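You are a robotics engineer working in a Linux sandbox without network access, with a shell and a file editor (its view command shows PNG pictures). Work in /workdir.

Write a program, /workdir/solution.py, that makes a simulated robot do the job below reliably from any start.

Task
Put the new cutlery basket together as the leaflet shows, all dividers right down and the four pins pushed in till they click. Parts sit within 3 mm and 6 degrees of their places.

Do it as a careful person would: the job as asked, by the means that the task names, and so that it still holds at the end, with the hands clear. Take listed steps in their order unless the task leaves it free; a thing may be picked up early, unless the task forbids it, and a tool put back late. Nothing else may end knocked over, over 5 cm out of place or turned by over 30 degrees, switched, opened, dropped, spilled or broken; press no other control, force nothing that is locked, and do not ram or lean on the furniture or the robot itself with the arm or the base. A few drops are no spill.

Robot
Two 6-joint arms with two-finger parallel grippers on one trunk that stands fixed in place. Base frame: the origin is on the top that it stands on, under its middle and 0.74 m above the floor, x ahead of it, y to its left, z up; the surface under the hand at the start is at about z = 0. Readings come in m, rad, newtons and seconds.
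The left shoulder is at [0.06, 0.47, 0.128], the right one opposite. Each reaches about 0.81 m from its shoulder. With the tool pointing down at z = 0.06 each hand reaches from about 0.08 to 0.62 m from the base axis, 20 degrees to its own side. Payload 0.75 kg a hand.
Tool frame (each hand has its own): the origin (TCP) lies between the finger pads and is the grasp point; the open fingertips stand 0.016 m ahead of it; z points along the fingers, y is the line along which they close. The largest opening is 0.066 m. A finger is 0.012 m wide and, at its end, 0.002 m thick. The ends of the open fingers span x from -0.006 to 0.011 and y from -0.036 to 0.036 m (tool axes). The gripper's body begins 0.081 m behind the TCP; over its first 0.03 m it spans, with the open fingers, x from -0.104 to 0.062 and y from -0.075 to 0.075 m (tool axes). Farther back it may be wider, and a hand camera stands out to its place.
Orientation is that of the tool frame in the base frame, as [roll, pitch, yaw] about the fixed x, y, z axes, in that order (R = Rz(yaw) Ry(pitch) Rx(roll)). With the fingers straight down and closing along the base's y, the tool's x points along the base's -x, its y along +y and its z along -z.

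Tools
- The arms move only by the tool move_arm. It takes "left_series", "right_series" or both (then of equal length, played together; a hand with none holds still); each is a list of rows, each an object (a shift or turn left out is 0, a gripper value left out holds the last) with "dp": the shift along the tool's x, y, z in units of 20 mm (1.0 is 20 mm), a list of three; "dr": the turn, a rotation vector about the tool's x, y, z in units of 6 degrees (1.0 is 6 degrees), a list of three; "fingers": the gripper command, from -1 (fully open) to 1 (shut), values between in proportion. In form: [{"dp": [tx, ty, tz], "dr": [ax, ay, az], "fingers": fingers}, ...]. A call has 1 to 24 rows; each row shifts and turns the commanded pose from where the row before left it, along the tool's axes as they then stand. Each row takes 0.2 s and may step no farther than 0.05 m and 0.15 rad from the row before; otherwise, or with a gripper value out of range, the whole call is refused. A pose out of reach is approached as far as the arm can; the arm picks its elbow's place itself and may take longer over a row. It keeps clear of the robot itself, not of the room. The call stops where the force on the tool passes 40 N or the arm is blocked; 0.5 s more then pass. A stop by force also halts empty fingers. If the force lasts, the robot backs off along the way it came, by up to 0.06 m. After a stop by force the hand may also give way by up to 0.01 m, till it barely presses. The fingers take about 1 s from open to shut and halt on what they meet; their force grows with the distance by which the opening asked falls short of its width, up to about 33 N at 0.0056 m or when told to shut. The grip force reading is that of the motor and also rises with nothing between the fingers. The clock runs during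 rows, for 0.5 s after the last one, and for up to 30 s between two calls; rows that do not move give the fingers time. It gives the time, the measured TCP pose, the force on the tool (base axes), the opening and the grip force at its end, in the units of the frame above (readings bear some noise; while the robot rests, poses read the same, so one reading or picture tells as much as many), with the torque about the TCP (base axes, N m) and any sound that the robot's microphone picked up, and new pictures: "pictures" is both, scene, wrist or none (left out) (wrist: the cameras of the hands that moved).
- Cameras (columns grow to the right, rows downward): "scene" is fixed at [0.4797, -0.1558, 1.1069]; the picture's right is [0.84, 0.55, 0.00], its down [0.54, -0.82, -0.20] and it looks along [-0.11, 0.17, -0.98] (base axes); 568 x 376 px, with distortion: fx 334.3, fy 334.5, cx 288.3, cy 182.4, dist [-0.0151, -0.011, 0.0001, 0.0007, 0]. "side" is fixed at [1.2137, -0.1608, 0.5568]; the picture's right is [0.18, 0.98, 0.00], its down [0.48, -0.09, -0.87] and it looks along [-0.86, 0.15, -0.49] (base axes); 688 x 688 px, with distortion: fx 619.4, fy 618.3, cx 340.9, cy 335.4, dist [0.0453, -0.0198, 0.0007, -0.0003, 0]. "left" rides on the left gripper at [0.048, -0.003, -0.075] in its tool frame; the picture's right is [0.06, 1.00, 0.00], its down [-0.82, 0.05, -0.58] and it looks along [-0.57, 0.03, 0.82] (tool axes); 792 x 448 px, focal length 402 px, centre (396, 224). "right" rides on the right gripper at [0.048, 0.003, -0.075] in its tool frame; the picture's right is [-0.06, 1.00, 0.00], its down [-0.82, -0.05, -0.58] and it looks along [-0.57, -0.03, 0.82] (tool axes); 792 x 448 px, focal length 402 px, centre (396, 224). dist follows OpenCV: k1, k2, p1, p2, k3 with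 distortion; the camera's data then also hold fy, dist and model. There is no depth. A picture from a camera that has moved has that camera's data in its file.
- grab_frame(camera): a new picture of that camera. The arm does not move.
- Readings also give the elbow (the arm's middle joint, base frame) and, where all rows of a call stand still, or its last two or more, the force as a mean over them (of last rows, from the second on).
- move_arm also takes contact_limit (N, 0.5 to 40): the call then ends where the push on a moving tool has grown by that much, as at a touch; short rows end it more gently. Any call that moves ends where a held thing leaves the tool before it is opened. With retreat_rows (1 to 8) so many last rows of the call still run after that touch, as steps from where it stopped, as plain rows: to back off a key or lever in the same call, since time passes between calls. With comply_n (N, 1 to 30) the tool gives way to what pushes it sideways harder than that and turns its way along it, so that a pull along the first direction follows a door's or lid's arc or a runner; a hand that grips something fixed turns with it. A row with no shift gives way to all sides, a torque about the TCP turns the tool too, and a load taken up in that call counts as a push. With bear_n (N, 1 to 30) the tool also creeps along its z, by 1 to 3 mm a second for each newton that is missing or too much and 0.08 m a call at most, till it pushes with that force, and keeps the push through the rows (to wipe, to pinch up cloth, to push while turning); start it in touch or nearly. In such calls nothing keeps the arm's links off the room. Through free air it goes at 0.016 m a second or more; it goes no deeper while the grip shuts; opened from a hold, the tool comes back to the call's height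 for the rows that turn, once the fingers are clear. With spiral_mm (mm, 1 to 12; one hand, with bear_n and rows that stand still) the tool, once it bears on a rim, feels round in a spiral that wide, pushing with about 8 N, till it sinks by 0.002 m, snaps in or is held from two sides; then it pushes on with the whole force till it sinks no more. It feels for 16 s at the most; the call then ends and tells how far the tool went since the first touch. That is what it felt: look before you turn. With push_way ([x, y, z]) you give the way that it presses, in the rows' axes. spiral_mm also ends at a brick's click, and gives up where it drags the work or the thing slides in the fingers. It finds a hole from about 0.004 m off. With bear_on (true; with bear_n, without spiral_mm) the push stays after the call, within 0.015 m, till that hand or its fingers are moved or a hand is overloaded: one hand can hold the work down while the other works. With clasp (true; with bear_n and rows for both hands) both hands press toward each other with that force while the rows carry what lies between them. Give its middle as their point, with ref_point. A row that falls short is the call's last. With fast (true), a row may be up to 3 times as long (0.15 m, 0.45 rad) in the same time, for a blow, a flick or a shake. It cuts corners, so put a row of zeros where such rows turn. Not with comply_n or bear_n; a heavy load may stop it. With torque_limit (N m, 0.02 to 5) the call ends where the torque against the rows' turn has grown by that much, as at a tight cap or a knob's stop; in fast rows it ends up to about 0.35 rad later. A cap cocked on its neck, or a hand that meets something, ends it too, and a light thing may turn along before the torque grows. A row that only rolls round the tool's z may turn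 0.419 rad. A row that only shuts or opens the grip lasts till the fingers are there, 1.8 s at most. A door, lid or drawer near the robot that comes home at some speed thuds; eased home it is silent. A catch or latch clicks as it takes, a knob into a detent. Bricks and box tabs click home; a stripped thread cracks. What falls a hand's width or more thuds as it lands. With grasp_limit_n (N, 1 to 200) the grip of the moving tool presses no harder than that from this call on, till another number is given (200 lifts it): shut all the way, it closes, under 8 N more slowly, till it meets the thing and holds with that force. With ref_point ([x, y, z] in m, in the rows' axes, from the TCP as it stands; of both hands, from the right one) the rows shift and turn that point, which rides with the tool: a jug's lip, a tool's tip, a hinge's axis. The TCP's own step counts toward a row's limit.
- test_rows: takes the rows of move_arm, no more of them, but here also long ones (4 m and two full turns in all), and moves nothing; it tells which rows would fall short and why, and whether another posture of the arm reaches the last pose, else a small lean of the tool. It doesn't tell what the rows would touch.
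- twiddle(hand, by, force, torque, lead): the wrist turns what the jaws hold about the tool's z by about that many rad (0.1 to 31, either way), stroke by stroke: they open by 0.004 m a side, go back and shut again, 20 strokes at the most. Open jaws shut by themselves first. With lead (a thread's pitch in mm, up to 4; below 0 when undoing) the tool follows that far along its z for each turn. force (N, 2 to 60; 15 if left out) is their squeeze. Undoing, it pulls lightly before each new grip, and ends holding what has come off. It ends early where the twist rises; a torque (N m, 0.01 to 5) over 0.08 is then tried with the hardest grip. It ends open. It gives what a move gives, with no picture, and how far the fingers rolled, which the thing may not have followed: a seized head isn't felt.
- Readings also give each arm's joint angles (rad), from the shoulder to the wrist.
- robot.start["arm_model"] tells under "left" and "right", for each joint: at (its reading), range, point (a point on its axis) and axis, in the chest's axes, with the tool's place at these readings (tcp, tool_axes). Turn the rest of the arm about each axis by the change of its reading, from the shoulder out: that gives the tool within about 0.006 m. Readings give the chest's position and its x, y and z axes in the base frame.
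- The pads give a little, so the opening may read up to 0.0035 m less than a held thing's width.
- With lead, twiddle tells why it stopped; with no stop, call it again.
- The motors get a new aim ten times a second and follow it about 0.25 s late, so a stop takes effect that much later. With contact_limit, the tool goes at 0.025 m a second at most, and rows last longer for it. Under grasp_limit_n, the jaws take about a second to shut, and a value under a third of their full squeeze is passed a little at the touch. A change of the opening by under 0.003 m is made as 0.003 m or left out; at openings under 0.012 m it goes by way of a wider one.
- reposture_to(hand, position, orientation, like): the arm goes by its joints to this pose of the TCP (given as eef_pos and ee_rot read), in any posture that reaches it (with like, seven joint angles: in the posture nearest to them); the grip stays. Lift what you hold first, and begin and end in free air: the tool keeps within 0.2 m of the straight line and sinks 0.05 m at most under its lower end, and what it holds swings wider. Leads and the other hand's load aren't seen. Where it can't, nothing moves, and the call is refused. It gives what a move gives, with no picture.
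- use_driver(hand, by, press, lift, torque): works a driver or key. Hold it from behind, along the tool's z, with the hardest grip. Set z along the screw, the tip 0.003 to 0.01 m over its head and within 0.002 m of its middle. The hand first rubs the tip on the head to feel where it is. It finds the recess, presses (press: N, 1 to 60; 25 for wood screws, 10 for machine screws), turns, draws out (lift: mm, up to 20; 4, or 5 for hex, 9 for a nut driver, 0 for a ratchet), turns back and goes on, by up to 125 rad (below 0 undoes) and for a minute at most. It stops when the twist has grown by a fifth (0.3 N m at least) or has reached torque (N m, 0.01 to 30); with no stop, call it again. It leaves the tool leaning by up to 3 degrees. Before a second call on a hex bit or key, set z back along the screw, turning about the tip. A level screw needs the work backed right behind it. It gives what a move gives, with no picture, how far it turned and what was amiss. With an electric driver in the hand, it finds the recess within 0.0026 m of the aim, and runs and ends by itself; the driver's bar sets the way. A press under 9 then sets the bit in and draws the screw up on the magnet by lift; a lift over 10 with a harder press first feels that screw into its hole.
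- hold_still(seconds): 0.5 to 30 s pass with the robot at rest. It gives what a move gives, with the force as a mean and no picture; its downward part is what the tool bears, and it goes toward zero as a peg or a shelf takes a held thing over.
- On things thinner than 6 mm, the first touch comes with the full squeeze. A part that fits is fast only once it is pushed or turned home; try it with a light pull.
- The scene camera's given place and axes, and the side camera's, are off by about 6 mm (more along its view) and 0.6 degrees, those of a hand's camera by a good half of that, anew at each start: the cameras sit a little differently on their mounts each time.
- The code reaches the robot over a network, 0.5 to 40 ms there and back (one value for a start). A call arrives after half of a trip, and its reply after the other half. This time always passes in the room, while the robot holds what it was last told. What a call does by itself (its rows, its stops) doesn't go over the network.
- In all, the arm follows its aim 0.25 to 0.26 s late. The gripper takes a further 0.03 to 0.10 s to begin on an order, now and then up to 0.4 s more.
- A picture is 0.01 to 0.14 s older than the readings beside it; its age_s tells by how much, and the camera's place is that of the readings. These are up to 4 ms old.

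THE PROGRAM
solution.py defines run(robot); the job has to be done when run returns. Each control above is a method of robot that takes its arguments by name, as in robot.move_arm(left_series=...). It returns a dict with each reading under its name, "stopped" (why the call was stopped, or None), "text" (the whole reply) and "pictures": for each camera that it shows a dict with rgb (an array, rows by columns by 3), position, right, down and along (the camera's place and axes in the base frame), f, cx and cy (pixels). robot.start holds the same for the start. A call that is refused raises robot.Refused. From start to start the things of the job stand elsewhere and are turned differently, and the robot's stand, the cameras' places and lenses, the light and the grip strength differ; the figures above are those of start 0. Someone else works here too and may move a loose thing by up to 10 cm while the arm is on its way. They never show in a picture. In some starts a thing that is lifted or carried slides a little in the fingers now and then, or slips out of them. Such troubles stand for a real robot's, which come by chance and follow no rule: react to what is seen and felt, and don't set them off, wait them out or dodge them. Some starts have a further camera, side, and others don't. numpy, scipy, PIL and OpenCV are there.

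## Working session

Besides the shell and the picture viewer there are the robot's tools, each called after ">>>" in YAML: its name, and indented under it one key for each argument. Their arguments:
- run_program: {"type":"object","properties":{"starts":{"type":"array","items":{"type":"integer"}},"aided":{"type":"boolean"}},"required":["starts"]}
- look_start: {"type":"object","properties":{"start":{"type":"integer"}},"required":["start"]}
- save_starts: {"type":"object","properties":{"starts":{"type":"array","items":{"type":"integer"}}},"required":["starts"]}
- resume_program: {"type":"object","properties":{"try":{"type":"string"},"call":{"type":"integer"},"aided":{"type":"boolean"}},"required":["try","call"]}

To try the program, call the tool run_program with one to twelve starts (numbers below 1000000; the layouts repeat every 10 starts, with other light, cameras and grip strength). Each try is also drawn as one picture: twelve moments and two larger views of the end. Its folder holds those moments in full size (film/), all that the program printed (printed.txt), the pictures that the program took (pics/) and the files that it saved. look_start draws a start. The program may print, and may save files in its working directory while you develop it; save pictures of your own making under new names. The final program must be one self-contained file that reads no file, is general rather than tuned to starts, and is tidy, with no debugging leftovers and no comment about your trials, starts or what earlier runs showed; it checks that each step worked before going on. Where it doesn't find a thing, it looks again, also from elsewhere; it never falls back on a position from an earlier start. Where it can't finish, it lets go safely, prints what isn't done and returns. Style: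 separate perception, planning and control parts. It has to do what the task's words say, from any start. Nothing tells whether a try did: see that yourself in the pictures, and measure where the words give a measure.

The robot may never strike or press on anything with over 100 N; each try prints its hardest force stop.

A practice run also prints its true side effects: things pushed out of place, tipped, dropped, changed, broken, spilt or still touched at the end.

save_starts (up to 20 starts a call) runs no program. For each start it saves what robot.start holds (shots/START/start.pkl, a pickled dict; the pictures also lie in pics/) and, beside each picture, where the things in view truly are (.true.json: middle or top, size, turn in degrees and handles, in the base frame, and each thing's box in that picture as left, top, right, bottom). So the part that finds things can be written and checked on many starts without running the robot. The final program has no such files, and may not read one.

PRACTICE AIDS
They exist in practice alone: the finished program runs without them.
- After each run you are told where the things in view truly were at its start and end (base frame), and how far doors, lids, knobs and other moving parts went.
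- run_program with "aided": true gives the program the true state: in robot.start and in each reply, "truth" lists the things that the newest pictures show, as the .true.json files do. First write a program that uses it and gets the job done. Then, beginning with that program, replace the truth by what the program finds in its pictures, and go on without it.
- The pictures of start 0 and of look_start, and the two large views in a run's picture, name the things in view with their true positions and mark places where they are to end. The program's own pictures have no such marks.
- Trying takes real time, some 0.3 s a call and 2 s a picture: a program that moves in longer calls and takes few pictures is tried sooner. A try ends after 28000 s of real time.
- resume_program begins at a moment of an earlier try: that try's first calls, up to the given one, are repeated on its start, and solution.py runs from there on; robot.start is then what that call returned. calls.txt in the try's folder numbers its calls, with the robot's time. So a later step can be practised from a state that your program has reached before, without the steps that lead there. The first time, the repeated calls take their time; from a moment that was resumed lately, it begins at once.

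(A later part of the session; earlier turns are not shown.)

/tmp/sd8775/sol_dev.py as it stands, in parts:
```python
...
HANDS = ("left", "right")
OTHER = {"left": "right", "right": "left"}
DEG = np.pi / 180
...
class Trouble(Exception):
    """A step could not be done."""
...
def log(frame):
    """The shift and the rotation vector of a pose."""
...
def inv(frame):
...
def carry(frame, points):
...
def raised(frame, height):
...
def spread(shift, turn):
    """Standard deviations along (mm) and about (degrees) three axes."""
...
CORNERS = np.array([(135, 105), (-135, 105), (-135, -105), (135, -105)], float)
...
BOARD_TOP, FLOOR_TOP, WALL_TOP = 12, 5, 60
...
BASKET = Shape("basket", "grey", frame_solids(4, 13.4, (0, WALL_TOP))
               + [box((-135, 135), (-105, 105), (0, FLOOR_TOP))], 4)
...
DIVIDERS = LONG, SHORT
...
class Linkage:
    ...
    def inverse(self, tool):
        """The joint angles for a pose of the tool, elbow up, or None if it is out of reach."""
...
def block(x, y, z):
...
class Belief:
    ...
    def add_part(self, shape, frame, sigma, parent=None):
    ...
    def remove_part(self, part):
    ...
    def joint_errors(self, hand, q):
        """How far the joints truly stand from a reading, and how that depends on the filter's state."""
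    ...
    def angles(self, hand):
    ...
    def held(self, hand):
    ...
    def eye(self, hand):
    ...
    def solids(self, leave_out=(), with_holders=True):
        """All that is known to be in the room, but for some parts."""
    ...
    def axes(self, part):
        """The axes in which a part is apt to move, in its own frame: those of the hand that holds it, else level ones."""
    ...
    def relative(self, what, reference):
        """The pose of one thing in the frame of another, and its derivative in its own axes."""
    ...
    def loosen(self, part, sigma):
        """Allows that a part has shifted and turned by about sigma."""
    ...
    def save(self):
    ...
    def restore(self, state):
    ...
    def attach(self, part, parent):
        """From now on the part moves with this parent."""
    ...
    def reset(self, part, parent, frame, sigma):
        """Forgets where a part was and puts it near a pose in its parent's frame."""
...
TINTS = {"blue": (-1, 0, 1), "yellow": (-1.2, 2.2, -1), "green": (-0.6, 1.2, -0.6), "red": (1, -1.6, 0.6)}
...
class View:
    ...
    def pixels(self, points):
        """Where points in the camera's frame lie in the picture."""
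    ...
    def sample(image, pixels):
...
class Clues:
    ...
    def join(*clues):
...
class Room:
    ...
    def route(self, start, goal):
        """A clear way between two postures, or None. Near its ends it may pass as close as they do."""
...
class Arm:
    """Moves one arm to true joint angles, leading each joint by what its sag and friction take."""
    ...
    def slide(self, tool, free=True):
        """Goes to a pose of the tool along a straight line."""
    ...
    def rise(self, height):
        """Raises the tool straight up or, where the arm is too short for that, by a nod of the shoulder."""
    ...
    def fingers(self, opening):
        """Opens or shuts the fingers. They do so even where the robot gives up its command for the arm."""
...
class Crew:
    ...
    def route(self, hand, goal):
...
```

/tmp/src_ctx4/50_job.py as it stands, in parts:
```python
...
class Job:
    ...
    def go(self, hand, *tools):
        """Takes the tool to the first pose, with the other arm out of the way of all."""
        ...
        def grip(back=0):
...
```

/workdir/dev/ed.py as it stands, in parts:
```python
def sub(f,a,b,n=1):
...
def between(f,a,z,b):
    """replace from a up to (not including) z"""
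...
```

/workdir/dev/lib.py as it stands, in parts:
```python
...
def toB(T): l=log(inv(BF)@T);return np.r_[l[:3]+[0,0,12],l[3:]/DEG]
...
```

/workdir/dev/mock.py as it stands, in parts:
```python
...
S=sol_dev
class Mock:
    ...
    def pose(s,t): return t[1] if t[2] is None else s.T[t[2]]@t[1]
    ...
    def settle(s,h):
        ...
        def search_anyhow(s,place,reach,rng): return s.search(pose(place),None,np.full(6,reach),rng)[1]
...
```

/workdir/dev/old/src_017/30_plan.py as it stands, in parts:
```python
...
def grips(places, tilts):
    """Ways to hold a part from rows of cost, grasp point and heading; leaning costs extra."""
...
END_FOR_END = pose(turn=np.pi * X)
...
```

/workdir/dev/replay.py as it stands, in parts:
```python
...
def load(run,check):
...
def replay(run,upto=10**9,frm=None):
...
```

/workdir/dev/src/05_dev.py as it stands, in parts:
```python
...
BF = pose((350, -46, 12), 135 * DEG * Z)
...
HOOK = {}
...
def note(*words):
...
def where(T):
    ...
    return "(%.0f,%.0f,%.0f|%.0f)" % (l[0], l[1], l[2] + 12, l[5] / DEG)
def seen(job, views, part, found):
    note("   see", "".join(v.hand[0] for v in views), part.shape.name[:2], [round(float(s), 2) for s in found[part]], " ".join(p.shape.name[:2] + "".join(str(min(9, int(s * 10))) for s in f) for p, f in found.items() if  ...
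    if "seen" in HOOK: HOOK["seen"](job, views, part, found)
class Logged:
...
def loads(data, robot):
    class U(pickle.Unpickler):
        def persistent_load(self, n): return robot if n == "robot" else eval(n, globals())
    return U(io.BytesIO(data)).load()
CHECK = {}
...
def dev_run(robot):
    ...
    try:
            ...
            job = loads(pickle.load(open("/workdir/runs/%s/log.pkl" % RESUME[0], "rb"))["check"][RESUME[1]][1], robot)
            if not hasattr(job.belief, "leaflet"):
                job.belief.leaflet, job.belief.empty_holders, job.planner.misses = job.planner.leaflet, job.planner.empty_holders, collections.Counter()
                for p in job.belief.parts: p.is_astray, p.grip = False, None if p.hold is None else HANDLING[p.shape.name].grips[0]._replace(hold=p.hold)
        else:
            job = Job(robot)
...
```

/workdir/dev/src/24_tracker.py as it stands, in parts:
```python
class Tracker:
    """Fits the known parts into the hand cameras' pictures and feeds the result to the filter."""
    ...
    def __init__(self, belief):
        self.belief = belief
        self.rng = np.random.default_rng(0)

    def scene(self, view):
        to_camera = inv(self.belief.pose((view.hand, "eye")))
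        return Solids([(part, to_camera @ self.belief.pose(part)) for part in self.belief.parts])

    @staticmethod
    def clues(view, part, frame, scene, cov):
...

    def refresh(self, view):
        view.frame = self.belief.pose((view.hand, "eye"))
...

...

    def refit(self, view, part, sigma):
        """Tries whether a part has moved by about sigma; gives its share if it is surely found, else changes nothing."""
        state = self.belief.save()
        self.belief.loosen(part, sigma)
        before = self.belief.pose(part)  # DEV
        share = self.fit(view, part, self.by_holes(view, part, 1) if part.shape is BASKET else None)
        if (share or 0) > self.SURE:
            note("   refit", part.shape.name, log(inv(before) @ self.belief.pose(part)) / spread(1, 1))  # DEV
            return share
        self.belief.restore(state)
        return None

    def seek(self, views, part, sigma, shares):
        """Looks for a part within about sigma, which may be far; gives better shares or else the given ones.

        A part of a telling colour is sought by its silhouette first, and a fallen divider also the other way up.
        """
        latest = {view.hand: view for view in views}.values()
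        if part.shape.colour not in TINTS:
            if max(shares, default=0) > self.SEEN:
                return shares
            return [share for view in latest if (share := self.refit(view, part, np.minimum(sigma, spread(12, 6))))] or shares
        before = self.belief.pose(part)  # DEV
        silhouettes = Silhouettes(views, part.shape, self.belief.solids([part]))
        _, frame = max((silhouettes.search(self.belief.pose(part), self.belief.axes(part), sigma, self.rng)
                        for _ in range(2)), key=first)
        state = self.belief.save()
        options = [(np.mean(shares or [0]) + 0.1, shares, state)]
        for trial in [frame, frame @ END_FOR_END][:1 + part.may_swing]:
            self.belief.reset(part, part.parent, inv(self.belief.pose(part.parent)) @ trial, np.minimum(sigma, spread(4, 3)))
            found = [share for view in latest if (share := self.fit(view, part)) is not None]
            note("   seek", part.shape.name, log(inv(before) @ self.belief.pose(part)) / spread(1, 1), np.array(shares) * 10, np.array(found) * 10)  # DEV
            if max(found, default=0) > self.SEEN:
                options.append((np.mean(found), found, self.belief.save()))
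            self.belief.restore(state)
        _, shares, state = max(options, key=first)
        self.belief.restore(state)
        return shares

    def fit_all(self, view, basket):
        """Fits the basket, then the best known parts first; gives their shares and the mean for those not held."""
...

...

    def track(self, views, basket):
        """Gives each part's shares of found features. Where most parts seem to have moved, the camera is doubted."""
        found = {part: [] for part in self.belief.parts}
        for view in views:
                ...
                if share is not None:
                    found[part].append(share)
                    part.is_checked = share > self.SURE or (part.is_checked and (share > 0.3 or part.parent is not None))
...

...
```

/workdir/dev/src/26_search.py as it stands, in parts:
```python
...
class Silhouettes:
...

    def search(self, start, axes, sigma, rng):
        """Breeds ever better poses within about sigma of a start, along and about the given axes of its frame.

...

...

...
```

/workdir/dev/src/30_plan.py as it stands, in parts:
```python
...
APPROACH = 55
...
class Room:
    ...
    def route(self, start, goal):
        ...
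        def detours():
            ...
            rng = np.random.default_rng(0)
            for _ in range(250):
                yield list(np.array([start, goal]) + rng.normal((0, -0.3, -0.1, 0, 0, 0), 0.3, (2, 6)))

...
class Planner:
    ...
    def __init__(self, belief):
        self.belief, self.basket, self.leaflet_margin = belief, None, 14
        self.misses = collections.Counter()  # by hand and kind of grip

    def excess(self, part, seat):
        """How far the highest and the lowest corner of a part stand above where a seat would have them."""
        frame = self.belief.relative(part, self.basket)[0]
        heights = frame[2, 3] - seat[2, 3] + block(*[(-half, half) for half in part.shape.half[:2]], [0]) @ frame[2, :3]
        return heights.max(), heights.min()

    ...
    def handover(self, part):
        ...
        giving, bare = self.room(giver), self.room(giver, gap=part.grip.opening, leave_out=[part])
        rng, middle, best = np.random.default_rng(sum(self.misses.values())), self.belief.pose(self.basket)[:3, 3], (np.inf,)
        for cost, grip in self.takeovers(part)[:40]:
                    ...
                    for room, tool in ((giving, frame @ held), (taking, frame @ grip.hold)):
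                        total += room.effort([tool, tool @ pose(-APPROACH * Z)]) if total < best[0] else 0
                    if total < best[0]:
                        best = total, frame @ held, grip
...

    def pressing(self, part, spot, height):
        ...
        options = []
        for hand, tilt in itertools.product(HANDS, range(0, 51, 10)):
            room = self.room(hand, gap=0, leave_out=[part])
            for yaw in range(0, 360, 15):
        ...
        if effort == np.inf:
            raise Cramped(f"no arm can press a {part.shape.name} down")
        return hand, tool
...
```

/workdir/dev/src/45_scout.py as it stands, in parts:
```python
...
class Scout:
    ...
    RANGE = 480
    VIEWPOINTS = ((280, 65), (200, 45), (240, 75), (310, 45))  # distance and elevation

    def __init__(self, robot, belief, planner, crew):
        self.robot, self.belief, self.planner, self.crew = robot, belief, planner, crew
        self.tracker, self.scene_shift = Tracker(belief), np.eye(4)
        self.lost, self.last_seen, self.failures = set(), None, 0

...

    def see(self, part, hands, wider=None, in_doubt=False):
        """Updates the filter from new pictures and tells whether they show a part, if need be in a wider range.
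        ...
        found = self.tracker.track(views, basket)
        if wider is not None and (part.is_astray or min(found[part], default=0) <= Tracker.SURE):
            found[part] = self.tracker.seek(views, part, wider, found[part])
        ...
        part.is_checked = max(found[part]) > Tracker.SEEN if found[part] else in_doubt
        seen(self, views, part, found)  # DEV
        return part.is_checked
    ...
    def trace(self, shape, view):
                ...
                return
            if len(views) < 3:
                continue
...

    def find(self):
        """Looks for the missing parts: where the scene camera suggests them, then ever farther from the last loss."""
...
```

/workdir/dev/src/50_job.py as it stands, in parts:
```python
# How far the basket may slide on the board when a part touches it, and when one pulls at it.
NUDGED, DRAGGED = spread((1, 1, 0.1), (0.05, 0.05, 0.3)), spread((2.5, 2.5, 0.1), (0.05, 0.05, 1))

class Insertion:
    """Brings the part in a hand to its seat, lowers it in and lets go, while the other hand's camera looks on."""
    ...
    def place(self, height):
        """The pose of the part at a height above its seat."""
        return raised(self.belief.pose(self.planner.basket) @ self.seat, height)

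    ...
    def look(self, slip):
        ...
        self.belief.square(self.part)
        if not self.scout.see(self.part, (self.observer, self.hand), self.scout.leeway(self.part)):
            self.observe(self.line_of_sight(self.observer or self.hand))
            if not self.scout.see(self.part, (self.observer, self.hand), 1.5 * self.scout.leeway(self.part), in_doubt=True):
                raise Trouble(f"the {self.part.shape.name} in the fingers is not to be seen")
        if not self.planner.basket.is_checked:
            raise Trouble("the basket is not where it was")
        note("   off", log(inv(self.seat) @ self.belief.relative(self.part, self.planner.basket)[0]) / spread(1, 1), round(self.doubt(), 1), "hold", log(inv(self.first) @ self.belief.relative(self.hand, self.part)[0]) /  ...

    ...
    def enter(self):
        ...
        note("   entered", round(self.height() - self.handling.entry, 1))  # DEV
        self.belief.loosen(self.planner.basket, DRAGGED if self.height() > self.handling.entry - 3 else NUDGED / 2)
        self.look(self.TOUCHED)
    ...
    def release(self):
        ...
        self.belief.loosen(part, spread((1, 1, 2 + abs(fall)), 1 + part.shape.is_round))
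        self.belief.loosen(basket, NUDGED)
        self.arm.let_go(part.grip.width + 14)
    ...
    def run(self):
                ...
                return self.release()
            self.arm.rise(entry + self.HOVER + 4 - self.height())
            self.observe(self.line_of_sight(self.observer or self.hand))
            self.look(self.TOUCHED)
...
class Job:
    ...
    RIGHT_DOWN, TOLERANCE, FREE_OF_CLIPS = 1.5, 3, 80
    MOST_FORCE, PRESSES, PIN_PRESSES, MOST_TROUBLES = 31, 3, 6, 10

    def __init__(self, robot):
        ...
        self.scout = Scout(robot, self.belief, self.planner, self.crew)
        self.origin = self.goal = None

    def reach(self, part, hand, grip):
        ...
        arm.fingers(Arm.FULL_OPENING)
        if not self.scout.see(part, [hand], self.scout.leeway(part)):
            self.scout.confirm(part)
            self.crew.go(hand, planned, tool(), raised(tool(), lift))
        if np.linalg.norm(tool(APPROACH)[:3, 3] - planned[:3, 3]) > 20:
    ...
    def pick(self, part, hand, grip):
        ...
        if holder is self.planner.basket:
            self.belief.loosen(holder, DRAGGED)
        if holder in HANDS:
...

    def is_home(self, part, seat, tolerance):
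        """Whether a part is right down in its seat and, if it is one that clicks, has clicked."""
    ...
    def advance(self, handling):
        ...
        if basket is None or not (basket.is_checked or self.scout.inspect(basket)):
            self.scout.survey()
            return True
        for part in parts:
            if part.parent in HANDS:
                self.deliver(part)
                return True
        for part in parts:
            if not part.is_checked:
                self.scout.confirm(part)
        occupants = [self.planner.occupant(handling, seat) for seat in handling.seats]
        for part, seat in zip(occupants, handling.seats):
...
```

```bash
cd /workdir/dev; cat ed.py; cat > e5.py <<'E'
from ed import *
between('24_tracker.py','    def refit(','    def fit_all(','''    def refit(self, view, part, sigma):
        """Tries whether a part has moved by about sigma; gives its share if it is surely found, else changes nothing."""
        state, start = self.belief.save(), self.by_holes(view, part, 1) if part.shape is BASKET else None
        if start is not None:
            sigma = np.maximum(sigma, np.abs(log(inv(self.belief.relative(part, (view.hand, "eye"))[0]) @ start)))
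        self.belief.loosen(part, sigma)
        before = self.belief.pose(part)  # DEV
        share = self.fit(view, part, start)
        if (share or 0) > self.SURE:
            note("   refit", part.shape.name, log(inv(before) @ self.belief.pose(part)) / spread(1, 1))  # DEV
            return share
        self.belief.restore(state)
        return None

    def seek(self, views, part, sigma, shares):
        """Looks for a part within about sigma, which may be far; gives better shares or else the given ones.

        A part of a telling colour is sought by its silhouette first, and a fallen divider also the other way up.
        """
        latest, is_seen = {view.hand: view for view in views}.items(), self.is_seen(shares)
        if part.shape.colour not in TINTS:
            sigma = np.minimum(sigma, spread(12, 6))
            return {hand: share for hand, view in latest if not is_seen and (share := self.refit(view, part, sigma))} or shares
        silhouettes = Silhouettes(views, part.shape, self.belief.solids([part]))
        before, corners, state = self.belief.pose(part), self.belief.corners(part), self.belief.save()
        _, frame = max((silhouettes.search(before, self.belief.axes(part), sigma, self.rng) for _ in range(2)), key=first)

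        def merit():
            return 0.1 * silhouettes.cuts_show(self.belief.pose(part)) if part.may_swing else 0

        options = [(merit() + 0.1, shares, state)] if shares else []
        for trial in [frame, frame @ END_FOR_END][:1 + part.may_swing]:
            self.belief.reset(part, part.parent, inv(self.belief.pose(part.parent)) @ trial, np.minimum(sigma, spread(4, 3)))
            found = {hand: share for hand, view in latest if (share := self.fit(view, part)) is not None}
            note("   seek", part.shape.name, log(inv(before) @ self.belief.pose(part)) / spread(1, 1), digits(shares), digits(found), "%.2f" % merit())  # DEV
            if self.is_seen(found) and (not is_seen or np.abs(self.belief.corners(part) - corners).max() > 2):
                options.append((merit(), found, self.belief.save()))
            self.belief.restore(state)
        common = [hand for hand, _ in latest if all(hand in found for _, found, _ in options)]
        _, shares, state = max(options, default=(0, shares, state),
                               key=lambda option: option[0] + np.mean([option[1][hand] for hand in common or option[1]]))
        self.belief.restore(state)
        return shares

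''')
sub('24_tracker.py','''    def refresh(self, view):''','''    @classmethod
    def is_seen(cls, shares):
        return max(shares.values(), default=0) > cls.SEEN

    def refresh(self, view):''')
sub('24_tracker.py','''"""Gives each part's shares of found features. Where most parts seem to have moved, the camera is doubted."""
        found = {part: [] for part in self.belief.parts}''','''"""Gives each part's share of found features by hand. Where most parts seem to have moved, the camera is doubted."""
        found = {part: {} for part in self.belief.parts}''')
sub('24_tracker.py','found[part].append(share)','found[part][view.hand] = share')
sub('26_search.py','''    def search(self, start''','''    def cuts_show(self, frame):
        """How well the places of a divider's cuts are open and those at its other edge are not, from -2 to 2."""
        plane = block(np.arange(-self.shape.half[0], self.shape.half[0]), [0], range(-20, 21, 8))
        cuts, gains = plane[self.shape.gaps(plane) > 1.9], []
        for view, layers in zip(self.views, self.layers):
            to_camera = inv(view.frame) @ frame
            along, across, _ = np.abs(cuts - inv(to_camera)[:3, 3]).T
            seen = carry(to_camera, [cuts * (1, 1, -1), cuts])[:, along < 0.9 * across]
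            colour, telling, depth = np.moveaxis(view.sample(layers, view.pixels(seen)), -1, 0)
            gains.append(np.sum((2 * colour - telling) * (seen[..., 2] < depth + 4), axis=1) @ (1, -1) / len(cuts))
        return max(gains, key=abs)

    def search(self, start''')
sub('05_dev.py','''def seen(job, views, part, found):
    note("   see", "".join(v.hand[0] for v in views), part.shape.name[:2], [round(float(s), 2) for s in found[part]], " ".join(p.shape.name[:2] + "".join(str(min(9, int(s * 10))) for s in f) for p, f in found.items() if f and p is not part))''',
'''def digits(shares):
    return "[" + " ".join("%s%d" % (h[0], 100 * s) for h, s in shares.items()) + "]"
def seen(job, views, part, found):
    note("   see", "".join(v.hand[0] for v in views), part.shape.name[:2], digits(found[part]), " ".join(p.shape.name[:2] + "".join(str(min(9, int(f[v.hand] * 10))) if v.hand in f else "-" for v in views) for p, f in found.items() if f and p is not part))''')
sub('45_scout.py','self.lost, self.last_seen, self.failures = set(), None, 0','self.lost, self.last_seen, self.failures, self.basket_shares = set(), None, 0, {}')
between('45_scout.py','        if wider is not None and (part.is_astray','        seen(self, views, part, found)','''        if wider is not None and (part.is_astray or min(found[part].values(), default=0) <= Tracker.SURE):
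            found[part] = self.tracker.seek(views, part, wider, found[part])
        shares = [share for other in found if basket in (other, other.parent) for share in found[other].values()]
        basket.is_checked, self.basket_shares = max(shares, default=1) > 0.35, found[basket]
        part.is_checked = Tracker.is_seen(found[part]) if found[part] else in_doubt
''')
between('45_scout.py','            if len(views) < 3:','    def find(self)','''        if len(views) < 2:
            return
        frame = Silhouettes(views, shape, self.belief.solids()).search_anyhow(place, reach / 2 + 10, self.tracker.rng)
        part = self.belief.add_part(shape, frame, np.zeros(6))
        part.is_astray = part.is_checked = True
        if not self.tracker.seek(views, part, spread(4, 3), {}):
            self.belief.remove_part(part)
        elif self.planner.in_basket(self.belief.pose(part)[:3, 3]):
            self.belief.attach(part, basket)
        if part in self.belief.parts: note(" traced", where(self.belief.pose(part)), (inv(BF) @ self.belief.pose(part))[:3, 2] * 100)  # DEV

''')
# planner
sub('30_plan.py','''        self.misses = collections.Counter()  # by hand and kind of grip
''','''        self.misses = collections.Counter()  # by hand and kind of grip
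        self.nudges, self.rng = 0, np.random.default_rng(0)

    def needs_nudge(self):
        """Whether a side of the basket has come to rest on the low stops round it, and a nudge may still help."""
        return self.belief.pose(self.basket)[2, 2] < np.cos(1 * DEG) and self.nudges < 3
''')
sub('30_plan.py','''            for _ in range(250):
                yield list(np.array([start, goal]) + rng.normal((0, -0.3, -0.1, 0, 0, 0), 0.3, (2, 6)))''',
'''            for scales in rng.choice((0.15, 0.4, 1), (300, 2, 1)):
                yield list(np.array([start, goal]) + scales * rng.normal((0, -0.3, -0.1, 0, 0, 0), 0.3, (2, 6)))''')
sub('30_plan.py','rng, middle, best = np.random.default_rng(sum(self.misses.values())), self.belief','rng, middle, best = self.rng, self.belief')
sub('30_plan.py','''        for hand, tilt in itertools.product(HANDS, range(0, 51, 10)):
            room = self.room(hand, gap=0, leave_out=[part])''','''        for hand, tilt in itertools.product(itertools.filterfalse(self.belief.held, HANDS), range(0, 51, 10)):
            room = self.room(hand, gap=0, leave_out=[] if part is self.basket else [part])''')
sub('30_plan.py','no arm can press a {part.shape.name} down','no arm can press on a {part.shape.name}')
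# job
between('50_job.py','# How far the basket may','class Insertion','''# How far the basket may move between the stops round it when a part touches it, and when one is pulled out of it.
NUDGED, LIFTED = spread((1, 1, 0.1), (0.05, 0.05, 0.3)), spread((2.5, 2.5, 2), (0.8, 0.8, 1))


''')
between('50_job.py','        if not self.scout.see(self.part, (self.observer, self.hand), self.scout.leeway(self.part)):','            self.observe(self.line_of','''        is_seen = self.scout.see(self.part, (self.observer, self.hand), self.scout.leeway(self.part))
        if not is_seen or (self.part.shape in DIVIDERS and self.scout.basket_shares.get(self.observer, 0) <= Tracker.SEEN):
''')
sub('50_job.py','''        if not self.planner.basket.is_checked:
            raise Trouble("the basket is not where it was")
        note("   off"''','''        if not self.planner.basket.is_checked or (self.planner.needs_nudge() and self.height() > self.handling.entry):
            raise Trouble("the basket is not where it was")
        note("   off"''')
sub('50_job.py','DRAGGED if self.height() > self.handling.entry - 3 else NUDGED / 2)','NUDGED * (1.5 if self.height() > self.handling.entry - 3 else 0.5))')
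sub('50_job.py','''            self.arm.rise(entry + self.HOVER + 4 - self.height())
''','''            if self.height() < entry - 3:
                self.belief.loosen(self.planner.basket, LIFTED)
            self.arm.rise(entry + self.HOVER + 4 - self.height())
''')
sub('50_job.py','self.belief.loosen(holder, DRAGGED)','self.belief.loosen(holder, LIFTED)')
sub('50_job.py','''        if not self.scout.see(part, [hand], self.scout.leeway(part)):
            self.scout.confirm(part)
            self.crew.go(''','''        is_seated = part.parent is self.planner.basket and not part.is_astray
        if not self.scout.see(part, [hand], None if is_seated else self.scout.leeway(part)):
            self.scout.confirm(part)
            self.crew.go(''')
sub('50_job.py','''    def is_home(self''','''    def nudge(self):
        """Pushes the basket's raised side inward with the shut fingertips, so that it drops off the stops."""
        basket, frame = self.planner.basket, self.belief.pose(self.planner.basket)
        self.planner.nudges += 1
        axis = np.abs(frame[2, :2]).argmax()
        outward = np.sign(frame[2, axis]) * frame[:3, axis]
        hand, tool = self.planner.pressing(basket, carry(frame, (WALL_TOP - 12) * Z) + (CORNERS[0, axis] + 20) * outward, 0)
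        arm, pushed = self.crew.arms[hand], pose(-25 * outward) @ tool
        note("  nudge", hand, where(frame), frame[2, :2] / DEG, where(tool), "tilt", round(np.arccos(-tool[2, 2]) / DEG))  # DEV
        self.crew.rest(OTHER[hand])
        self.crew.go(hand, raised(tool, APPROACH), tool)
        arm.fingers(0)
        arm.slide(tool)
        arm.settle(tool, np.eye(4), self.GRIP_SLACK, 3)
        self.belief.loosen(basket, 2 * LIFTED)
        basket.is_checked = False
        arm.slide(pushed, free=False)
        arm.slide(tool, free=False)
        arm.rise(APPROACH)
        arm.fingers(Arm.FULL_OPENING)

    def is_home(self''')
sub('50_job.py','''            self.scout.survey()
            return True
''','''            self.scout.survey()
            return True
        if self.planner.needs_nudge():
            self.nudge()
            return True
''')
sub('05_dev.py','''            if not hasattr(job.belief, "leaflet"):
                job.belief.leaflet, job.belief.empty_holders, job.planner.misses = job.planner.leaflet, job.planner.empty_holders, collections.Counter()
                for p in job.belief.parts: p.is_astray, p.grip = False, None if p.hold is None else HANDLING[p.shape.name].grips[0]._replace(hold=p.hold)
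''','''            if "PATCH" in HOOK: HOOK["PATCH"](job)
''')
sub('05_dev.py','''    return U(io.BytesIO(data)).load()''','''    job = U(io.BytesIO(data)).load()
    if not hasattr(job.planner, "nudges"): job.planner.nudges, job.planner.rng, job.scout.basket_shares = 0, np.random.default_rng(0), {}
    return job''')
E
python3 e5.py; grep -n "DRAGGED" src/*.py; cat t_seek.py; grep -n "Tracker\|Silh" mock.py
```

```text
def sub(f,a,b,n=1):
    p='/workdir/dev/src/'+f;s=open(p).read();assert s.count(a)==n or (n==0 and a in s),(f,a,s.count(a));open(p,'w').write(s.replace(a,b))
def between(f,a,z,b):
    """replace from a up to (not including) z"""
    p='/workdir/dev/src/'+f;s=open(p).read();assert s.count(a)==1,(f,a,s.count(a));i=s.index(a);j=s.index(z,i+1) if z else len(s);open(p,'w').write(s[:i]+b+s[j:])
"""perturbs held dividers and counts how often a look finds them again"""
from looks import *
os.environ['LOUD']=''
def run(every=3,seed=0,off=0,shape='divider'):
    rng=np.random.default_rng(seed);res=[];t=time.time()
    for i,L in enumerate(l for l in looks() if shape in l['shape'] and l['held'] and len(l['pics'])==2 and not (l['run']=='110' and l['n']>290 or l['run']=='105' and l['n']>340)):
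        if i%every!=off: continue
        b,tr,part,basket,views=opened(L)
        ref=b.relative(part,basket)[0];ax=b.axes(part)
        d=rng.uniform(-1,1,6)*spread((20,0,20),(0,12,0))
        if L['run']=='105' and L['n']<165: d*=0
        b.displace(part,ax@pose(d[:3],d[3:])@inv(ax))
        b.loosen(part,Insertion.CARRIED);b.square(part)
        found=tr.track(views,basket);f=found[part];f0=list(f)
        if min(f,default=0)<=Tracker.SURE: f=tr.seek(views,part,spread((20,.5,20),(1,15,1)),f)
        e=log(inv(ref)@b.relative(part,basket)[0])/spread(1,1)
        res.append((L['run'],L['n'],e,f0,f,d/spread(1,1)))
    ok=[np.abs(r[2][:3]).max()<2 and abs(r[2][4])<1.5 for r in res if not(r[0]=='105' and r[1]<165)]
    print('ok',sum(ok),'of',len(ok),'| 105:',[(round(r[2][0]),round(float(min(r[4],default=0)),1)) for r in res if r[0]=='105' and r[1]<165],'%.0fs'%(time.time()-t))
    return res
if __name__=='__main__':
    res=run(3,0,int(sys.argv[1]))
    for r in res:
        if np.abs(r[2][:3]).max()>2 and not(r[0]=='105' and r[1]<165): print(r[0],r[1],r[2][[0,2,4]],np.array(r[3]),np.array(r[4]),r[5][[0,2,4]])
72:    S.Tracker.fit=fit
75:    S.Tracker.lock_on=lock
87:    S.Silhouettes=Sil
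```

```bash
cd /workdir/dev; sed -i 's/f0=list(f)/f0=list(f.values())/; s/if min(f,default=0)<=Tracker.SURE/if min(f.values(),default=0)<=Tracker.SURE/; s/res.append((L\[.run.\],L\[.n.\],e,f0,f,d/res.append((L["run"],L["n"],e,f0,list(f.values()),d/' t_seek.py; sed -n 55,92p mock.py; (LOUD= timeout 560 python3 t_seek.py 0 > /tmp/s0.txt 2>&1 &); cat > c1.py <<'E'
from replay import *
job=replay('025_start105',184,231)
E
LOUD=1 timeout 500 python3 c1.py 2>&1 | cut -c1-200 | tail; sleep 100; cat /tmp/s0.txt
```

```text
        if s.gap[h]==0 and s.n==getattr(s,"since",-9)+1: s.cmd[h]=s.T[h];s.picks%=100;s.f['slip']=[k for k in s.f.get('slip',()) if k!=s.picks];return s.reply(stopped='lost')
        if s.picks>100: s.picks-=100;s.f['slip']=[k for k in s.f['slip'] if k!=s.picks]
        if s.n in s.f.get('move',()): s.things[7][1]=pose((0,-70,0))@s.things[7][1] if False else Bp(215,-170,37)
        return s.reply()
    def grab_frame(s,camera): return s.reply(pictures={camera:s.start['pictures'][camera]})
def patch(M):
    def match(b,part):
        c=[(np.linalg.norm(M.pose(t)[:3,3]-b.pose(part)[:3,3]),k) for k,t in enumerate(M.things) if t[0] is part.shape];d,k=min(c)
        dot=M.pose(M.things[k])[:3,2]@b.pose(part)[:3,2]
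        if d>25 or (abs(dot) if part.shape is POST else dot)<.8: return None
        T=M.pose(M.things[k]);return min((T@F@pose(turn=a*DEG*Z) for F in ([np.eye(4),END_FOR_END] if part.shape is POST else [np.eye(4)]) for a in (range(0,360,2) if part.shape.is_round else (0,180))),key=lambda U:np.linalg.norm((U-b.pose(part))[:3,:3]))
    def fit(s,view,part,start=None):
        b=s.belief
        if not view.shows(carry(b.relative(part,(view.hand,'eye'))[0],part.shape.points[::3])).sum()>4: return None
        T=match(b,part)
        if T is None: return .1
        b.constrain(part,(view.hand,'eye'),inv(M.T[view.hand]@b.mount[view.hand])@T,spread(.3,.2));return .9
    S.Tracker.fit=fit
    def lock(s,view,basket):
        b=s.belief;b.constrain(basket,None,match(b,basket),spread(.1,.01));basket.is_checked=True;return True
    S.Tracker.lock_on=lock
    S.find_standing=lambda shape,view,*a:[M.pose(t).copy() for t in M.things if t[0] is shape and t[2] is None and t[1][2,2]>.8 and (view.hand or shape is not POST)]
    S.find_lying_posts=lambda view,c:[M.pose(t).copy() for t in M.things if t[0] is POST and t[2] is None and abs(t[1][2,2])<.5 and np.linalg.norm(t[1][:2,3]-c[:2])<200]
    class Sil:
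        def __init__(s,views,shape,others):
            s.c=[M.pose(t) for t in M.things if t[0] is shape];k=[m for m,o in zip(others.middles,others.owner) if others.owners[o].shape is shape]
            s.c=[T for T in s.c if not k or cdist(carry(T,shape.solids[:1,:3]),k).min()>8]
        def patch(s,c,r): return next((T[:3,3]+5 for T in s.c if np.linalg.norm(T[:3,3]-c)<r),None)
        def search(s,start,axes,sigma,rng):
            c=[T@F for T in s.c for F in (np.eye(4),pose(turn=np.pi*Z)) if np.linalg.norm(T[:3,3]-start[:3,3])<2.5*sigma[:3].max()]
            return 1,min(c,key=lambda T:np.linalg.norm(T-start),default=start)
        def search_anyhow(s,place,reach,rng): return s.search(pose(place),None,np.full(6,reach),rng)[1]
    S.Silhouettes=Sil
if __name__=='__main__':
    F={a.split('=')[0]:[int(x) for x in a.split('=')[1].split(',')] for a in sys.argv[2:] if '=' in a}
    M=Mock(int(sys.argv[1]),F);patch(M);job=dev_run(M)
    os.makedirs('/workdir/runs/999_mock',exist_ok=True);open('/workdir/runs/999_mock/notes.txt','w').write('\n'.join(S.NOTES));print(S.NOTES[-1][-900:],M.n)
179 CHECKPOINT 179 0s
Trouble: no arm can press on a basket.
179 TROUBLE no arm can press on a basket 
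180   move right 6 (-236,240,358|-19)
181   move right 20 (-307,293,358|-21)
replay diverged at 181 grab_frame move_arm
```

```bash
cd /workdir/dev; cat > e5.py <<'E'
from ed import *
between('30_plan.py','        self.nudges, self.rng = 0','    def excess','''        self.rng = np.random.default_rng(0)

    def is_tilted(self):
        """Whether a side of the basket has come to rest on the low stops round it."""
        return self.belief.pose(self.basket)[2, 2] < np.cos(1 * DEG)

''')
sub('30_plan.py','itertools.product(itertools.filterfalse(self.belief.held, HANDS), range(0, 51, 10))','itertools.product(HANDS, range(0, 51, 10))')
between('50_job.py','# How far the basket may','class Insertion','')
sub('45_scout.py','''and elevation

''','''and elevation
    NUDGED, LIFTED = spread((1, 1, 0.1), (0.05, 0.05, 0.3)), spread((2.5, 2.5, 2), (0.8, 0.8, 1))

''')
sub('45_scout.py','''    def see(self''','''    def allow_for_touch(self, is_pull=False):
        """Allows that the basket has moved: a little between the stops round it, or onto or off them."""
        self.belief.loosen(self.planner.basket, self.LIFTED if is_pull or self.planner.is_tilted() else self.NUDGED)

    def see(self''')
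sub('50_job.py','return raised(self.belief.pose(self.planner.basket) @ self.seat, height)','return self.belief.pose(self.planner.basket) @ raised(self.seat, height)')
sub('50_job.py',' or (self.planner.needs_nudge() and self.height() > self.handling.entry):',':')
sub('50_job.py','self.belief.loosen(self.planner.basket, NUDGED * (1.5 if self.height() > self.handling.entry - 3 else 0.5))','self.scout.allow_for_touch()')
sub('50_job.py','''            if self.height() < entry - 3:
                self.belief.loosen(self.planner.basket, LIFTED)
''','''            self.scout.allow_for_touch(is_pull=self.height() < entry - 3)
''')
sub('50_job.py','self.belief.loosen(basket, NUDGED)','self.scout.allow_for_touch()',2)
sub('50_job.py','self.belief.loosen(holder, LIFTED)','self.scout.allow_for_touch(is_pull=True)')
sub('50_job.py','self.planner.nudges += 1','self.nudges += 1')
sub('50_job.py','''        self.crew.rest(OTHER[hand])
        self.crew.go(hand, raised(tool, APPROACH), tool)''','''        self.crew.go(hand, raised(tool, APPROACH), tool)''')
sub('50_job.py','self.belief.loosen(basket, 2 * LIFTED)','self.belief.loosen(basket, 2 * Scout.LIFTED)')
sub('50_job.py','''        if self.planner.needs_nudge():
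            self.nudge()
            return True
''','')
sub('50_job.py','''                self.deliver(part)
                return True
''','''                self.deliver(part)
                return True
        if self.planner.is_tilted() and self.nudges < self.MOST_NUDGES:
            self.nudge()
            return True
''')
sub('50_job.py','MOST_FORCE, PRESSES, PIN_PRESSES, MOST_TROUBLES = 31, 3, 6, 10','MOST_FORCE, PRESSES, PIN_PRESSES, MOST_NUDGES, MOST_TROUBLES = 31, 3, 6, 4, 10')
sub('50_job.py','self.origin = self.goal = None','self.origin, self.goal, self.nudges = None, None, 0')
sub('05_dev.py','if not hasattr(job.planner, "nudges"): job.planner.nudges,','if not hasattr(job, "nudges"): job.nudges,')
E
python3 e5.py; cat /tmp/s0.txt; sed -i 's/        def search_anyhow(s,place/        def cuts_show(s,T): return 2*np.sign(min(s.c,key=lambda U:np.linalg.norm(U[:3,3]-T[:3,3]))[:3,2]@T[:3,2]) if s.c else 0\n&/; s/    S.Tracker.lock_on=lock/&;S.Tracker.by_holes=lambda *a:None/' mock.py; cat > c1.py <<'E'
from replay import *
S.Job.MOST_NUDGES=0
job=replay(sys.argv[1],int(sys.argv[3]),int(sys.argv[2]))
E
LOUD=1 timeout 500 python3 c1.py 025_start105 231 184 2>&1 | cut -c1-200 | tail -8;  grep -n "examined\|CHECKP" ../runs/01[89]*/notes.txt ../runs/024*/notes.txt | grep -B1 examined | cut -c1-90
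```

```text
ok 37 of 39 | 105: [(19, 0.9), (16, 0.9), (14, 0.9), (13, 0.9), (11, 0.9), (8, 0.7), (8, 0.7)] 118s
113 139 [-0.03 -6.01 -2.14] [0.64] [0.64] [-0.45 11.03 -5.52]
115 230 [18.82 -8.74  4.84] [0.82] [0.82] [-17.06  14.75  -0.08]
180   move right 22 (-23,276,482|-27)
183    seek long divider [-3.03  5.08 -3.68  0.54  0.51  0.8 ] [r87 l48] [r90 l43] 0.11
183    seek long divider [  -2.88    4.74   -3.39 -179.1    -1.05    0.68] [r87 l48] [r85] -0.11
183    see rl lo [r87 l48] ba68 lo98 lo88 sh8- sh99 pi9- pi9- po8- po8- po8- ri9- po8- sh5-
183   examined True [ 0.52 -0.04  0.57  0.08 -0.26  0.01]
183   move left 8 (16,-55,146|-16)
184   watch right 1.5
184   move right 8 (72,210,413|-31)
../runs/018_start103/notes.txt:28:23 CHECKPOINT 101 193s
../runs/018_start103/notes.txt:35:27   examined True [-1.5 -0.1 -2.6 -0.4  3.2  0.1]
--
../runs/019_start104/notes.txt:25:20 CHECKPOINT 239 423s
../runs/019_start104/notes.txt:33:27   examined True [ 0.2  0.   4.8  0.1  0.2 -0.1]
--
../runs/024_start110/notes.txt:51:42 CHECKPOINT 270 134s
../runs/024_start110/notes.txt:58:47   examined True [ 3.1  0.1  0.3 -0.6  0.2  0. ]
```

```bash
cd /workdir/dev; cat > c1.py <<'E'
from replay import *
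job,R=load('025_start105',245)
b,P=job.belief,job.planner
part=b.held('left')
start=b.angles('right');goal=np.array([0.56,0.69,1.5,1.42,1.75,0.99]);ql=np.array([1.26,0.19,1.6,-0.61,0.61,-2.26])
b.q['left']=ql-b.joint_errors('left',ql)[0]
t=time.time();p=job.crew.route('right',goal);print(p and len(p),time.time()-t)
E
(LOUD= timeout 560 python3 mock.py 0 drop=7 at=-250,-30,30 yaw=70 > /tmp/m0.txt 2>&1 &); LOUD= timeout 300 python3 c1.py; LOUD= timeout 280 python3 mock.py 1 2>&1 | tail -3; sleep 60; tail -4 /tmp/m0.txt
```

```text
None 2.7940444946289062
The basket is put together; all four pins clicked.
515   move right 22 (-307,293,358|-21) 340
Trouble: the right arm was stopped: lost.
The basket is put together; all four pins clicked.
605   move right 22 (-307,293,358|-21) 413
```

```bash
cd /workdir/dev; cat > e5.py <<'E'
from ed import *
sub('30_plan.py','''                        total += room.effort([tool, tool @ pose(-APPROACH * Z)]) if total < best[0] else 0
''','''                        back = tool @ pose(-APPROACH * Z)
                        total += room.effort([tool, back, raised(back, -Room.MARGIN)]) if total < best[0] else 0
''')
E
python3 e5.py; cat > c1.py <<'E'
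from replay import *
for k in range(3):
    job,R=load('025_start105',245)
    b,P=job.belief,job.planner;P.rng=np.random.default_rng(k)
    part=b.held('left')
    t=time.time();tool,grip=P.handover(part)
    ql=b.links['left'].inverse(tool);frame=tool@b.relative(part,'left')[0]
    b.q['left']=ql-b.joint_errors('left',ql)[0]
    goal=b.links['right'].inverse(frame@grip.tool@pose(-APPROACH*Z))
    p=job.crew.route('right',goal);print(toB(frame),p and len(p),time.time()-t)
E
LOUD= timeout 500 python3 c1.py
```

```text
[ -17.09   69.36  175.48 -148.79    7.02   81.69] 48 72.64049172401428
[ -79.46   80.54  193.02  127.08    0.18 -124.74] 26 72.44796824455261
[  81.27   64.02  218.57  117.18   27.48 -121.38] 32 71.35308241844177
```

```bash
cd /workdir/dev; cat > x_res.py <<'E'
RESUME=[("025_start105",109),("025_start105",168)]
def STOP(job,h): return h.shape is SHORT
HOOK["PATCH"]=lambda job: job.scout.allow_for_touch(True)
E
cd ..; python3 dev/build.py dev/x_res.py 2>&1 | tail -1; tail -3 solution.py; cp -r dev/src dev/old/src_027
```

```text
RESUME=[("025_start105",109),("025_start105",168)]
def STOP(job,h): return h.shape is SHORT
HOOK["PATCH"]=lambda job: job.scout.allow_for_touch(True)
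```

>>> resume_program:
  try: "025_start105"
  call: 109

```text
start 105: the program ran to its end; ended at 390 s after 121 calls; force stops 0; side effects: basket divider3 is still touched; picture: runs/027_start105/film.png
truly, at the start (base frame, m): long divider middle [0.506, -0.159, 0.037], turned -135.0 degrees; long divider middle [0.535, -0.189, 0.037], turned -135.0 degrees; long divider middle [0.565, -0.219, 0.037], turned -135.0 degrees; short divider middle [0.595, -0.248, 0.037], turned -135.0 degrees; short divider middle [0.624, -0.278, 0.037], turned -135.0 degrees; short divider middle [0.654, -0.308, 0.037], turned -135.0 degrees; basket rim middle [0.161, 0.186, 0.022], turned -135.0 degrees; corner post middle [0.221, 0.193, 0.037], turned 135.0 degrees; corner post middle [0.154, 0.126, 0.037], turned 135.0 degrees; corner post middle [0.167, 0.246, 0.037], turned 135.0 degrees; corner post middle [0.1, 0.179, 0.037], turned 135.0 degrees; locking pin middle [0.53, 0.007, 0.056], turned 135.0 degrees; locking pin middle [0.488, 0.049, 0.056], turned 135.0 degrees; locking pin middle [0.445, 0.092, 0.056], turned 135.0 degrees; locking pin middle [0.403, 0.134, 0.056], turned 135.0 degrees; basket bottom middle [0.35, -0.046, 0.042], turned 135.0 degrees
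truly, at the end (base frame, m): long divider middle [0.387, -0.011, 0.042], turned -45.0 degrees; long divider middle [0.35, -0.047, 0.042], turned -45.0 degrees; long divider middle [0.313, -0.084, 0.042], turned -45.0 degrees; short divider middle [0.596, -0.249, 0.094], turned -135.0 degrees; short divider middle [0.624, -0.278, 0.037], turned -135.0 degrees; short divider middle [0.654, -0.308, 0.037], turned -135.0 degrees; basket rim middle [0.161, 0.186, 0.022], turned -135.0 degrees; corner post middle [0.221, 0.193, 0.037], turned 135.0 degrees; corner post middle [0.154, 0.126, 0.037], turned 135.0 degrees; corner post middle [0.167, 0.246, 0.037], turned 135.0 degrees; corner post middle [0.1, 0.179, 0.037], turned 135.0 degrees; locking pin middle [0.53, 0.007, 0.056], turned 135.0 degrees; locking pin middle [0.488, 0.049, 0.056], turned 135.0 degrees; locking pin middle [0.445, 0.092, 0.056], turned 135.0 degrees; locking pin middle [0.403, 0.134, 0.056], turned 135.0 degrees; cutlery basket board middle [0.371, -0.025, 0.021], turned 135.0 degrees
121 stop 
121 calls 36 pictures 388 s
```

>>> resume_program:
  try: "025_start105"
  call: 168

```text
start 105: the program ran to its end; ended at 615 s after 168 calls; force stops 0; side effects: basket divider3 is still touched; picture: runs/028_start105/film.png
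truly, at the start (base frame, m): long divider middle [0.506, -0.159, 0.037], turned -135.0 degrees; long divider middle [0.535, -0.189, 0.037], turned -135.0 degrees; long divider middle [0.565, -0.219, 0.037], turned -135.0 degrees; short divider middle [0.595, -0.248, 0.037], turned -135.0 degrees; short divider middle [0.624, -0.278, 0.037], turned -135.0 degrees; short divider middle [0.654, -0.308, 0.037], turned -135.0 degrees; basket rim middle [0.161, 0.186, 0.022], turned -135.0 degrees; corner post middle [0.221, 0.193, 0.037], turned 135.0 degrees; corner post middle [0.154, 0.126, 0.037], turned 135.0 degrees; corner post middle [0.167, 0.246, 0.037], turned 135.0 degrees; corner post middle [0.1, 0.179, 0.037], turned 135.0 degrees; locking pin middle [0.53, 0.007, 0.056], turned 135.0 degrees; locking pin middle [0.488, 0.049, 0.056], turned 135.0 degrees; locking pin middle [0.445, 0.092, 0.056], turned 135.0 degrees; locking pin middle [0.403, 0.134, 0.056], turned 135.0 degrees; basket bottom middle [0.35, -0.046, 0.042], turned 135.0 degrees
truly, at the end (base frame, m): long divider middle [0.386, -0.009, 0.042], turned -45.0 degrees; long divider middle [0.351, -0.046, 0.042], turned -45.0 degrees; long divider middle [0.314, -0.083, 0.042], turned -45.0 degrees; short divider middle [0.593, -0.249, 0.093], turned -135.0 degrees; short divider middle [0.624, -0.278, 0.037], turned -135.0 degrees; short divider middle [0.654, -0.308, 0.037], turned -135.0 degrees; basket rim middle [0.161, 0.186, 0.022], turned -135.0 degrees; corner post middle [0.221, 0.193, 0.037], turned 135.0 degrees; corner post middle [0.154, 0.126, 0.037], turned 135.0 degrees; corner post middle [0.167, 0.246, 0.037], turned 135.0 degrees; corner post middle [0.1, 0.179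, 0.037], turned 135.0 degrees; locking pin middle [0.53, 0.007, 0.056], turned 135.0 degrees; locking pin middle [0.488, 0.049, 0.056], turned 135.0 degrees; locking pin middle [0.446, 0.092, 0.056], turned 135.0 degrees; locking pin middle [0.403, 0.134, 0.056], turned 135.0 degrees; cutlery basket board middle [0.371, -0.025, 0.021], turned 135.0 degrees
168 stop 
168 calls 56 pictures 549 s
```

```bash
cd /workdir/runs; grep -v "  move\|settle\|lowered" 027_start105/notes.txt | cut -c1-150 | head -32; echo; grep "nudge\|TROUBLE\|traced\|examined\|refit\|seated\|->\|doubted" 028_start105/notes.txt | cut -c1-150
```

```text
0 CHECKPOINT 109 104s
1   watch right 0.8
5 lock [106, 103, 40]
5    seek long divider [ 0.   0.1 -0.   0.   0.   0. ] [r84 l64] [r85 l62] 0.00
5    see rl lo [r84 l64] ba-9 lo8- lo8- sh9- pi9- pi-8 pi97 po9- ri9- po8- sh3-
5   watch right 1.4
7    seek long divider [-0.1 -0.1  1.3  0.1  0.  -0. ] [r60 l56] [r86 l62] 0.00
7    see rl lo [r60 l56] ba99 lo8- lo8- sh8- pi8- pi-8 pi87 po7- ri8- po7- sh3-
7    off [-2.2  1.6 70.7 -2.1  2.  -0. ] 0.1 hold [-2.   0.4  1.5 -0.3 -1.7 -0. ]
11    seek long divider [-0.  -0.1  0.2 -0.1 -0.1 -0.1] [r84 l59] [r86 l59] 0.00
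11    see rl lo [r84 l59] ba99 lo8- lo8- sh9- pi9- pi-8 pi97 po8- ri9- po8- sh3-
11    off [-0.6  0.  62.7 -0.2 -0.8  0. ] 0.1 hold [-1.7  0.5  2.2 -0.3 -1.7  0.1]
12    entered -11.1
14    see rl lo [r89 l70] ba99 lo8- lo8- sh9- pi9- pi-8 pi97 po9- ri9- po8- sh3-
14    off [-0.5 -1.  44.4  0.7  0.7  0.1] 0.1 hold [-1.7  0.4  2.5  0.2 -1.5  0. ]
23    see rl lo [r91 l89] ba99 lo87 lo88 sh9- sh-6 pi9- pi-8 pi9- po9- ri9- po8- sh31
23   seated [ 0.9 -0.2  0.1  0.5 -0.2 -0.1]
23 CHECKPOINT 132 166s
23   nudge left (-3,-7,15|-0) [-0.  -1.8] (-7,-131,84|16) tilt 10
31 CHECKPOINT 140 181s
31   watch right 2.7
33    see r ba [r92] lo8 lo8 lo9 pi9 pi9 pi9 po8 ri8 po7
33 long divider right (-236,-34,37|-90) -> [0. 0.] tilt 10 False
36    see r lo [r85] ba8 lo8 sh8 sh4
40    see r lo [r75] lo8 sh4
41   gripped 2.8 [-0.2  0.8  0.1 -0.2 -0.1  0.1]
42 CHECKPOINT 151 201s
45   watch left 2.2
48    seek long divider [ 0.4 -0.6  0.4 -0.4  0.   0. ] [l94 r66] [l92] 0.00
48    see lr lo [l94 r66] ba89 lo99 lo8- sh7- sh8- pi9- pi99 pi9- ri9- sh0-
48    off [ 0.2 -1.5 81.3 -0.3 -0.1 -0.3] 0.3 hold [ 1.   0.1 -0.1 -0.1  0.  -0. ]
53    see lr lo [l90 r72] ba79 lo98 lo8- sh7- sh8- pi9- pi9- pi9- ri9- sh0-

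2    refit basket [ -0.2 -11.5   0.6  -0.1   0.1   0. ]
2   nudge left (-4,-7,16|-0) [-0.2 -1.7] (-8,-131,84|16) tilt 10
23  traced (-5,-30,35|164) [ 0.3 75.7 65.4]
49 long divider left (-5,-30,34|164) -> [  0.  -51.5] tilt 35 (4, 40, array([-20.,   0.,  19.,   0., 170.,   0.]))
52    refit short divider [ 3.1 -8.2  0.2  0.  -0.1 -0.4]
68   examined True [-0.1  0.3 -1.  -0.5  0.1 -0.1]
88   seated [-0.9  0.3 -0.1  1.1 -0.1 -0.1]
88 long divider right (-235,-35,37|-90) -> [0. 0.] tilt 10 False
128   seated [-2.2 -1.6  0.1 -2.   0.1  0. ]
128 long divider right (-278,-34,37|-90) -> [ 0.  51.5] tilt 10 False
135    camera doubted right 0.49
157   seated [-0.2 -0.6  0.4 -1.2  0.  -0.2]
160 short divider right (-319,-34,37|-90) -> [66.5  0. ] tilt 10 False
163    refit short divider [ 2.1 -0.2  0.  -0.   0.   0.2]
```

```bash
cd /workdir; python3 dev/build.py; tail -2 solution.py; cat dev/sum.py
```

```text
    return dev_run(robot)  # DEV
    Job(robot).work()
"""short summary of runs: python3 dev/sum.py 14 15"""
import sys,glob,re
for d in sorted(sum([glob.glob('/workdir/runs/%s*'%(n if '_' in n else '%03d_'%int(n))) for n in sys.argv[1:]],[])):
    L=open(d+'/notes.txt').read().split('\n');print('==',d[-16:])
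    line=''
    for l in L:
        w=l.split(None,1)
        if len(w)<2: continue
        t=w[1]
        if re.match(r'(long|short|post|rim|pin).* (left|right) .*->',t):
            if line: print(line)
            m=re.match(r'(\w\w).* (l|r)(?:eft|ight) \((-?\d+),(-?\d+).*\[\s*(-?\d+)\S*\s+(-?\d+).*tilt (\d+)',t);line='%s %s %s %s,%s>%s,%s t%s '%((w[0],)+m.groups())
        elif t.startswith('entered'): line+=' e'+t.split()[1]
        elif t.startswith('off'): line+='.'
        elif t.startswith('seated'): line+=' S'+re.sub(r'\s+',' ',t[7:])
        elif t.startswith('press '): line+=' P'+t[6]+t.split()[-1]
        elif t.startswith('push'): f=t.split()[1]
        elif t.startswith('pressed'): line+=' f'+f+' '+re.sub(r'\s+',' ',t[t.rindex('['):])
        elif 'TROUBLE' in t or ('!!' in t and 'snap' not in t) or 'Error' in t: line+='\n    '+w[0]+' '+t[:170]+'\n   '
    print(line)
```

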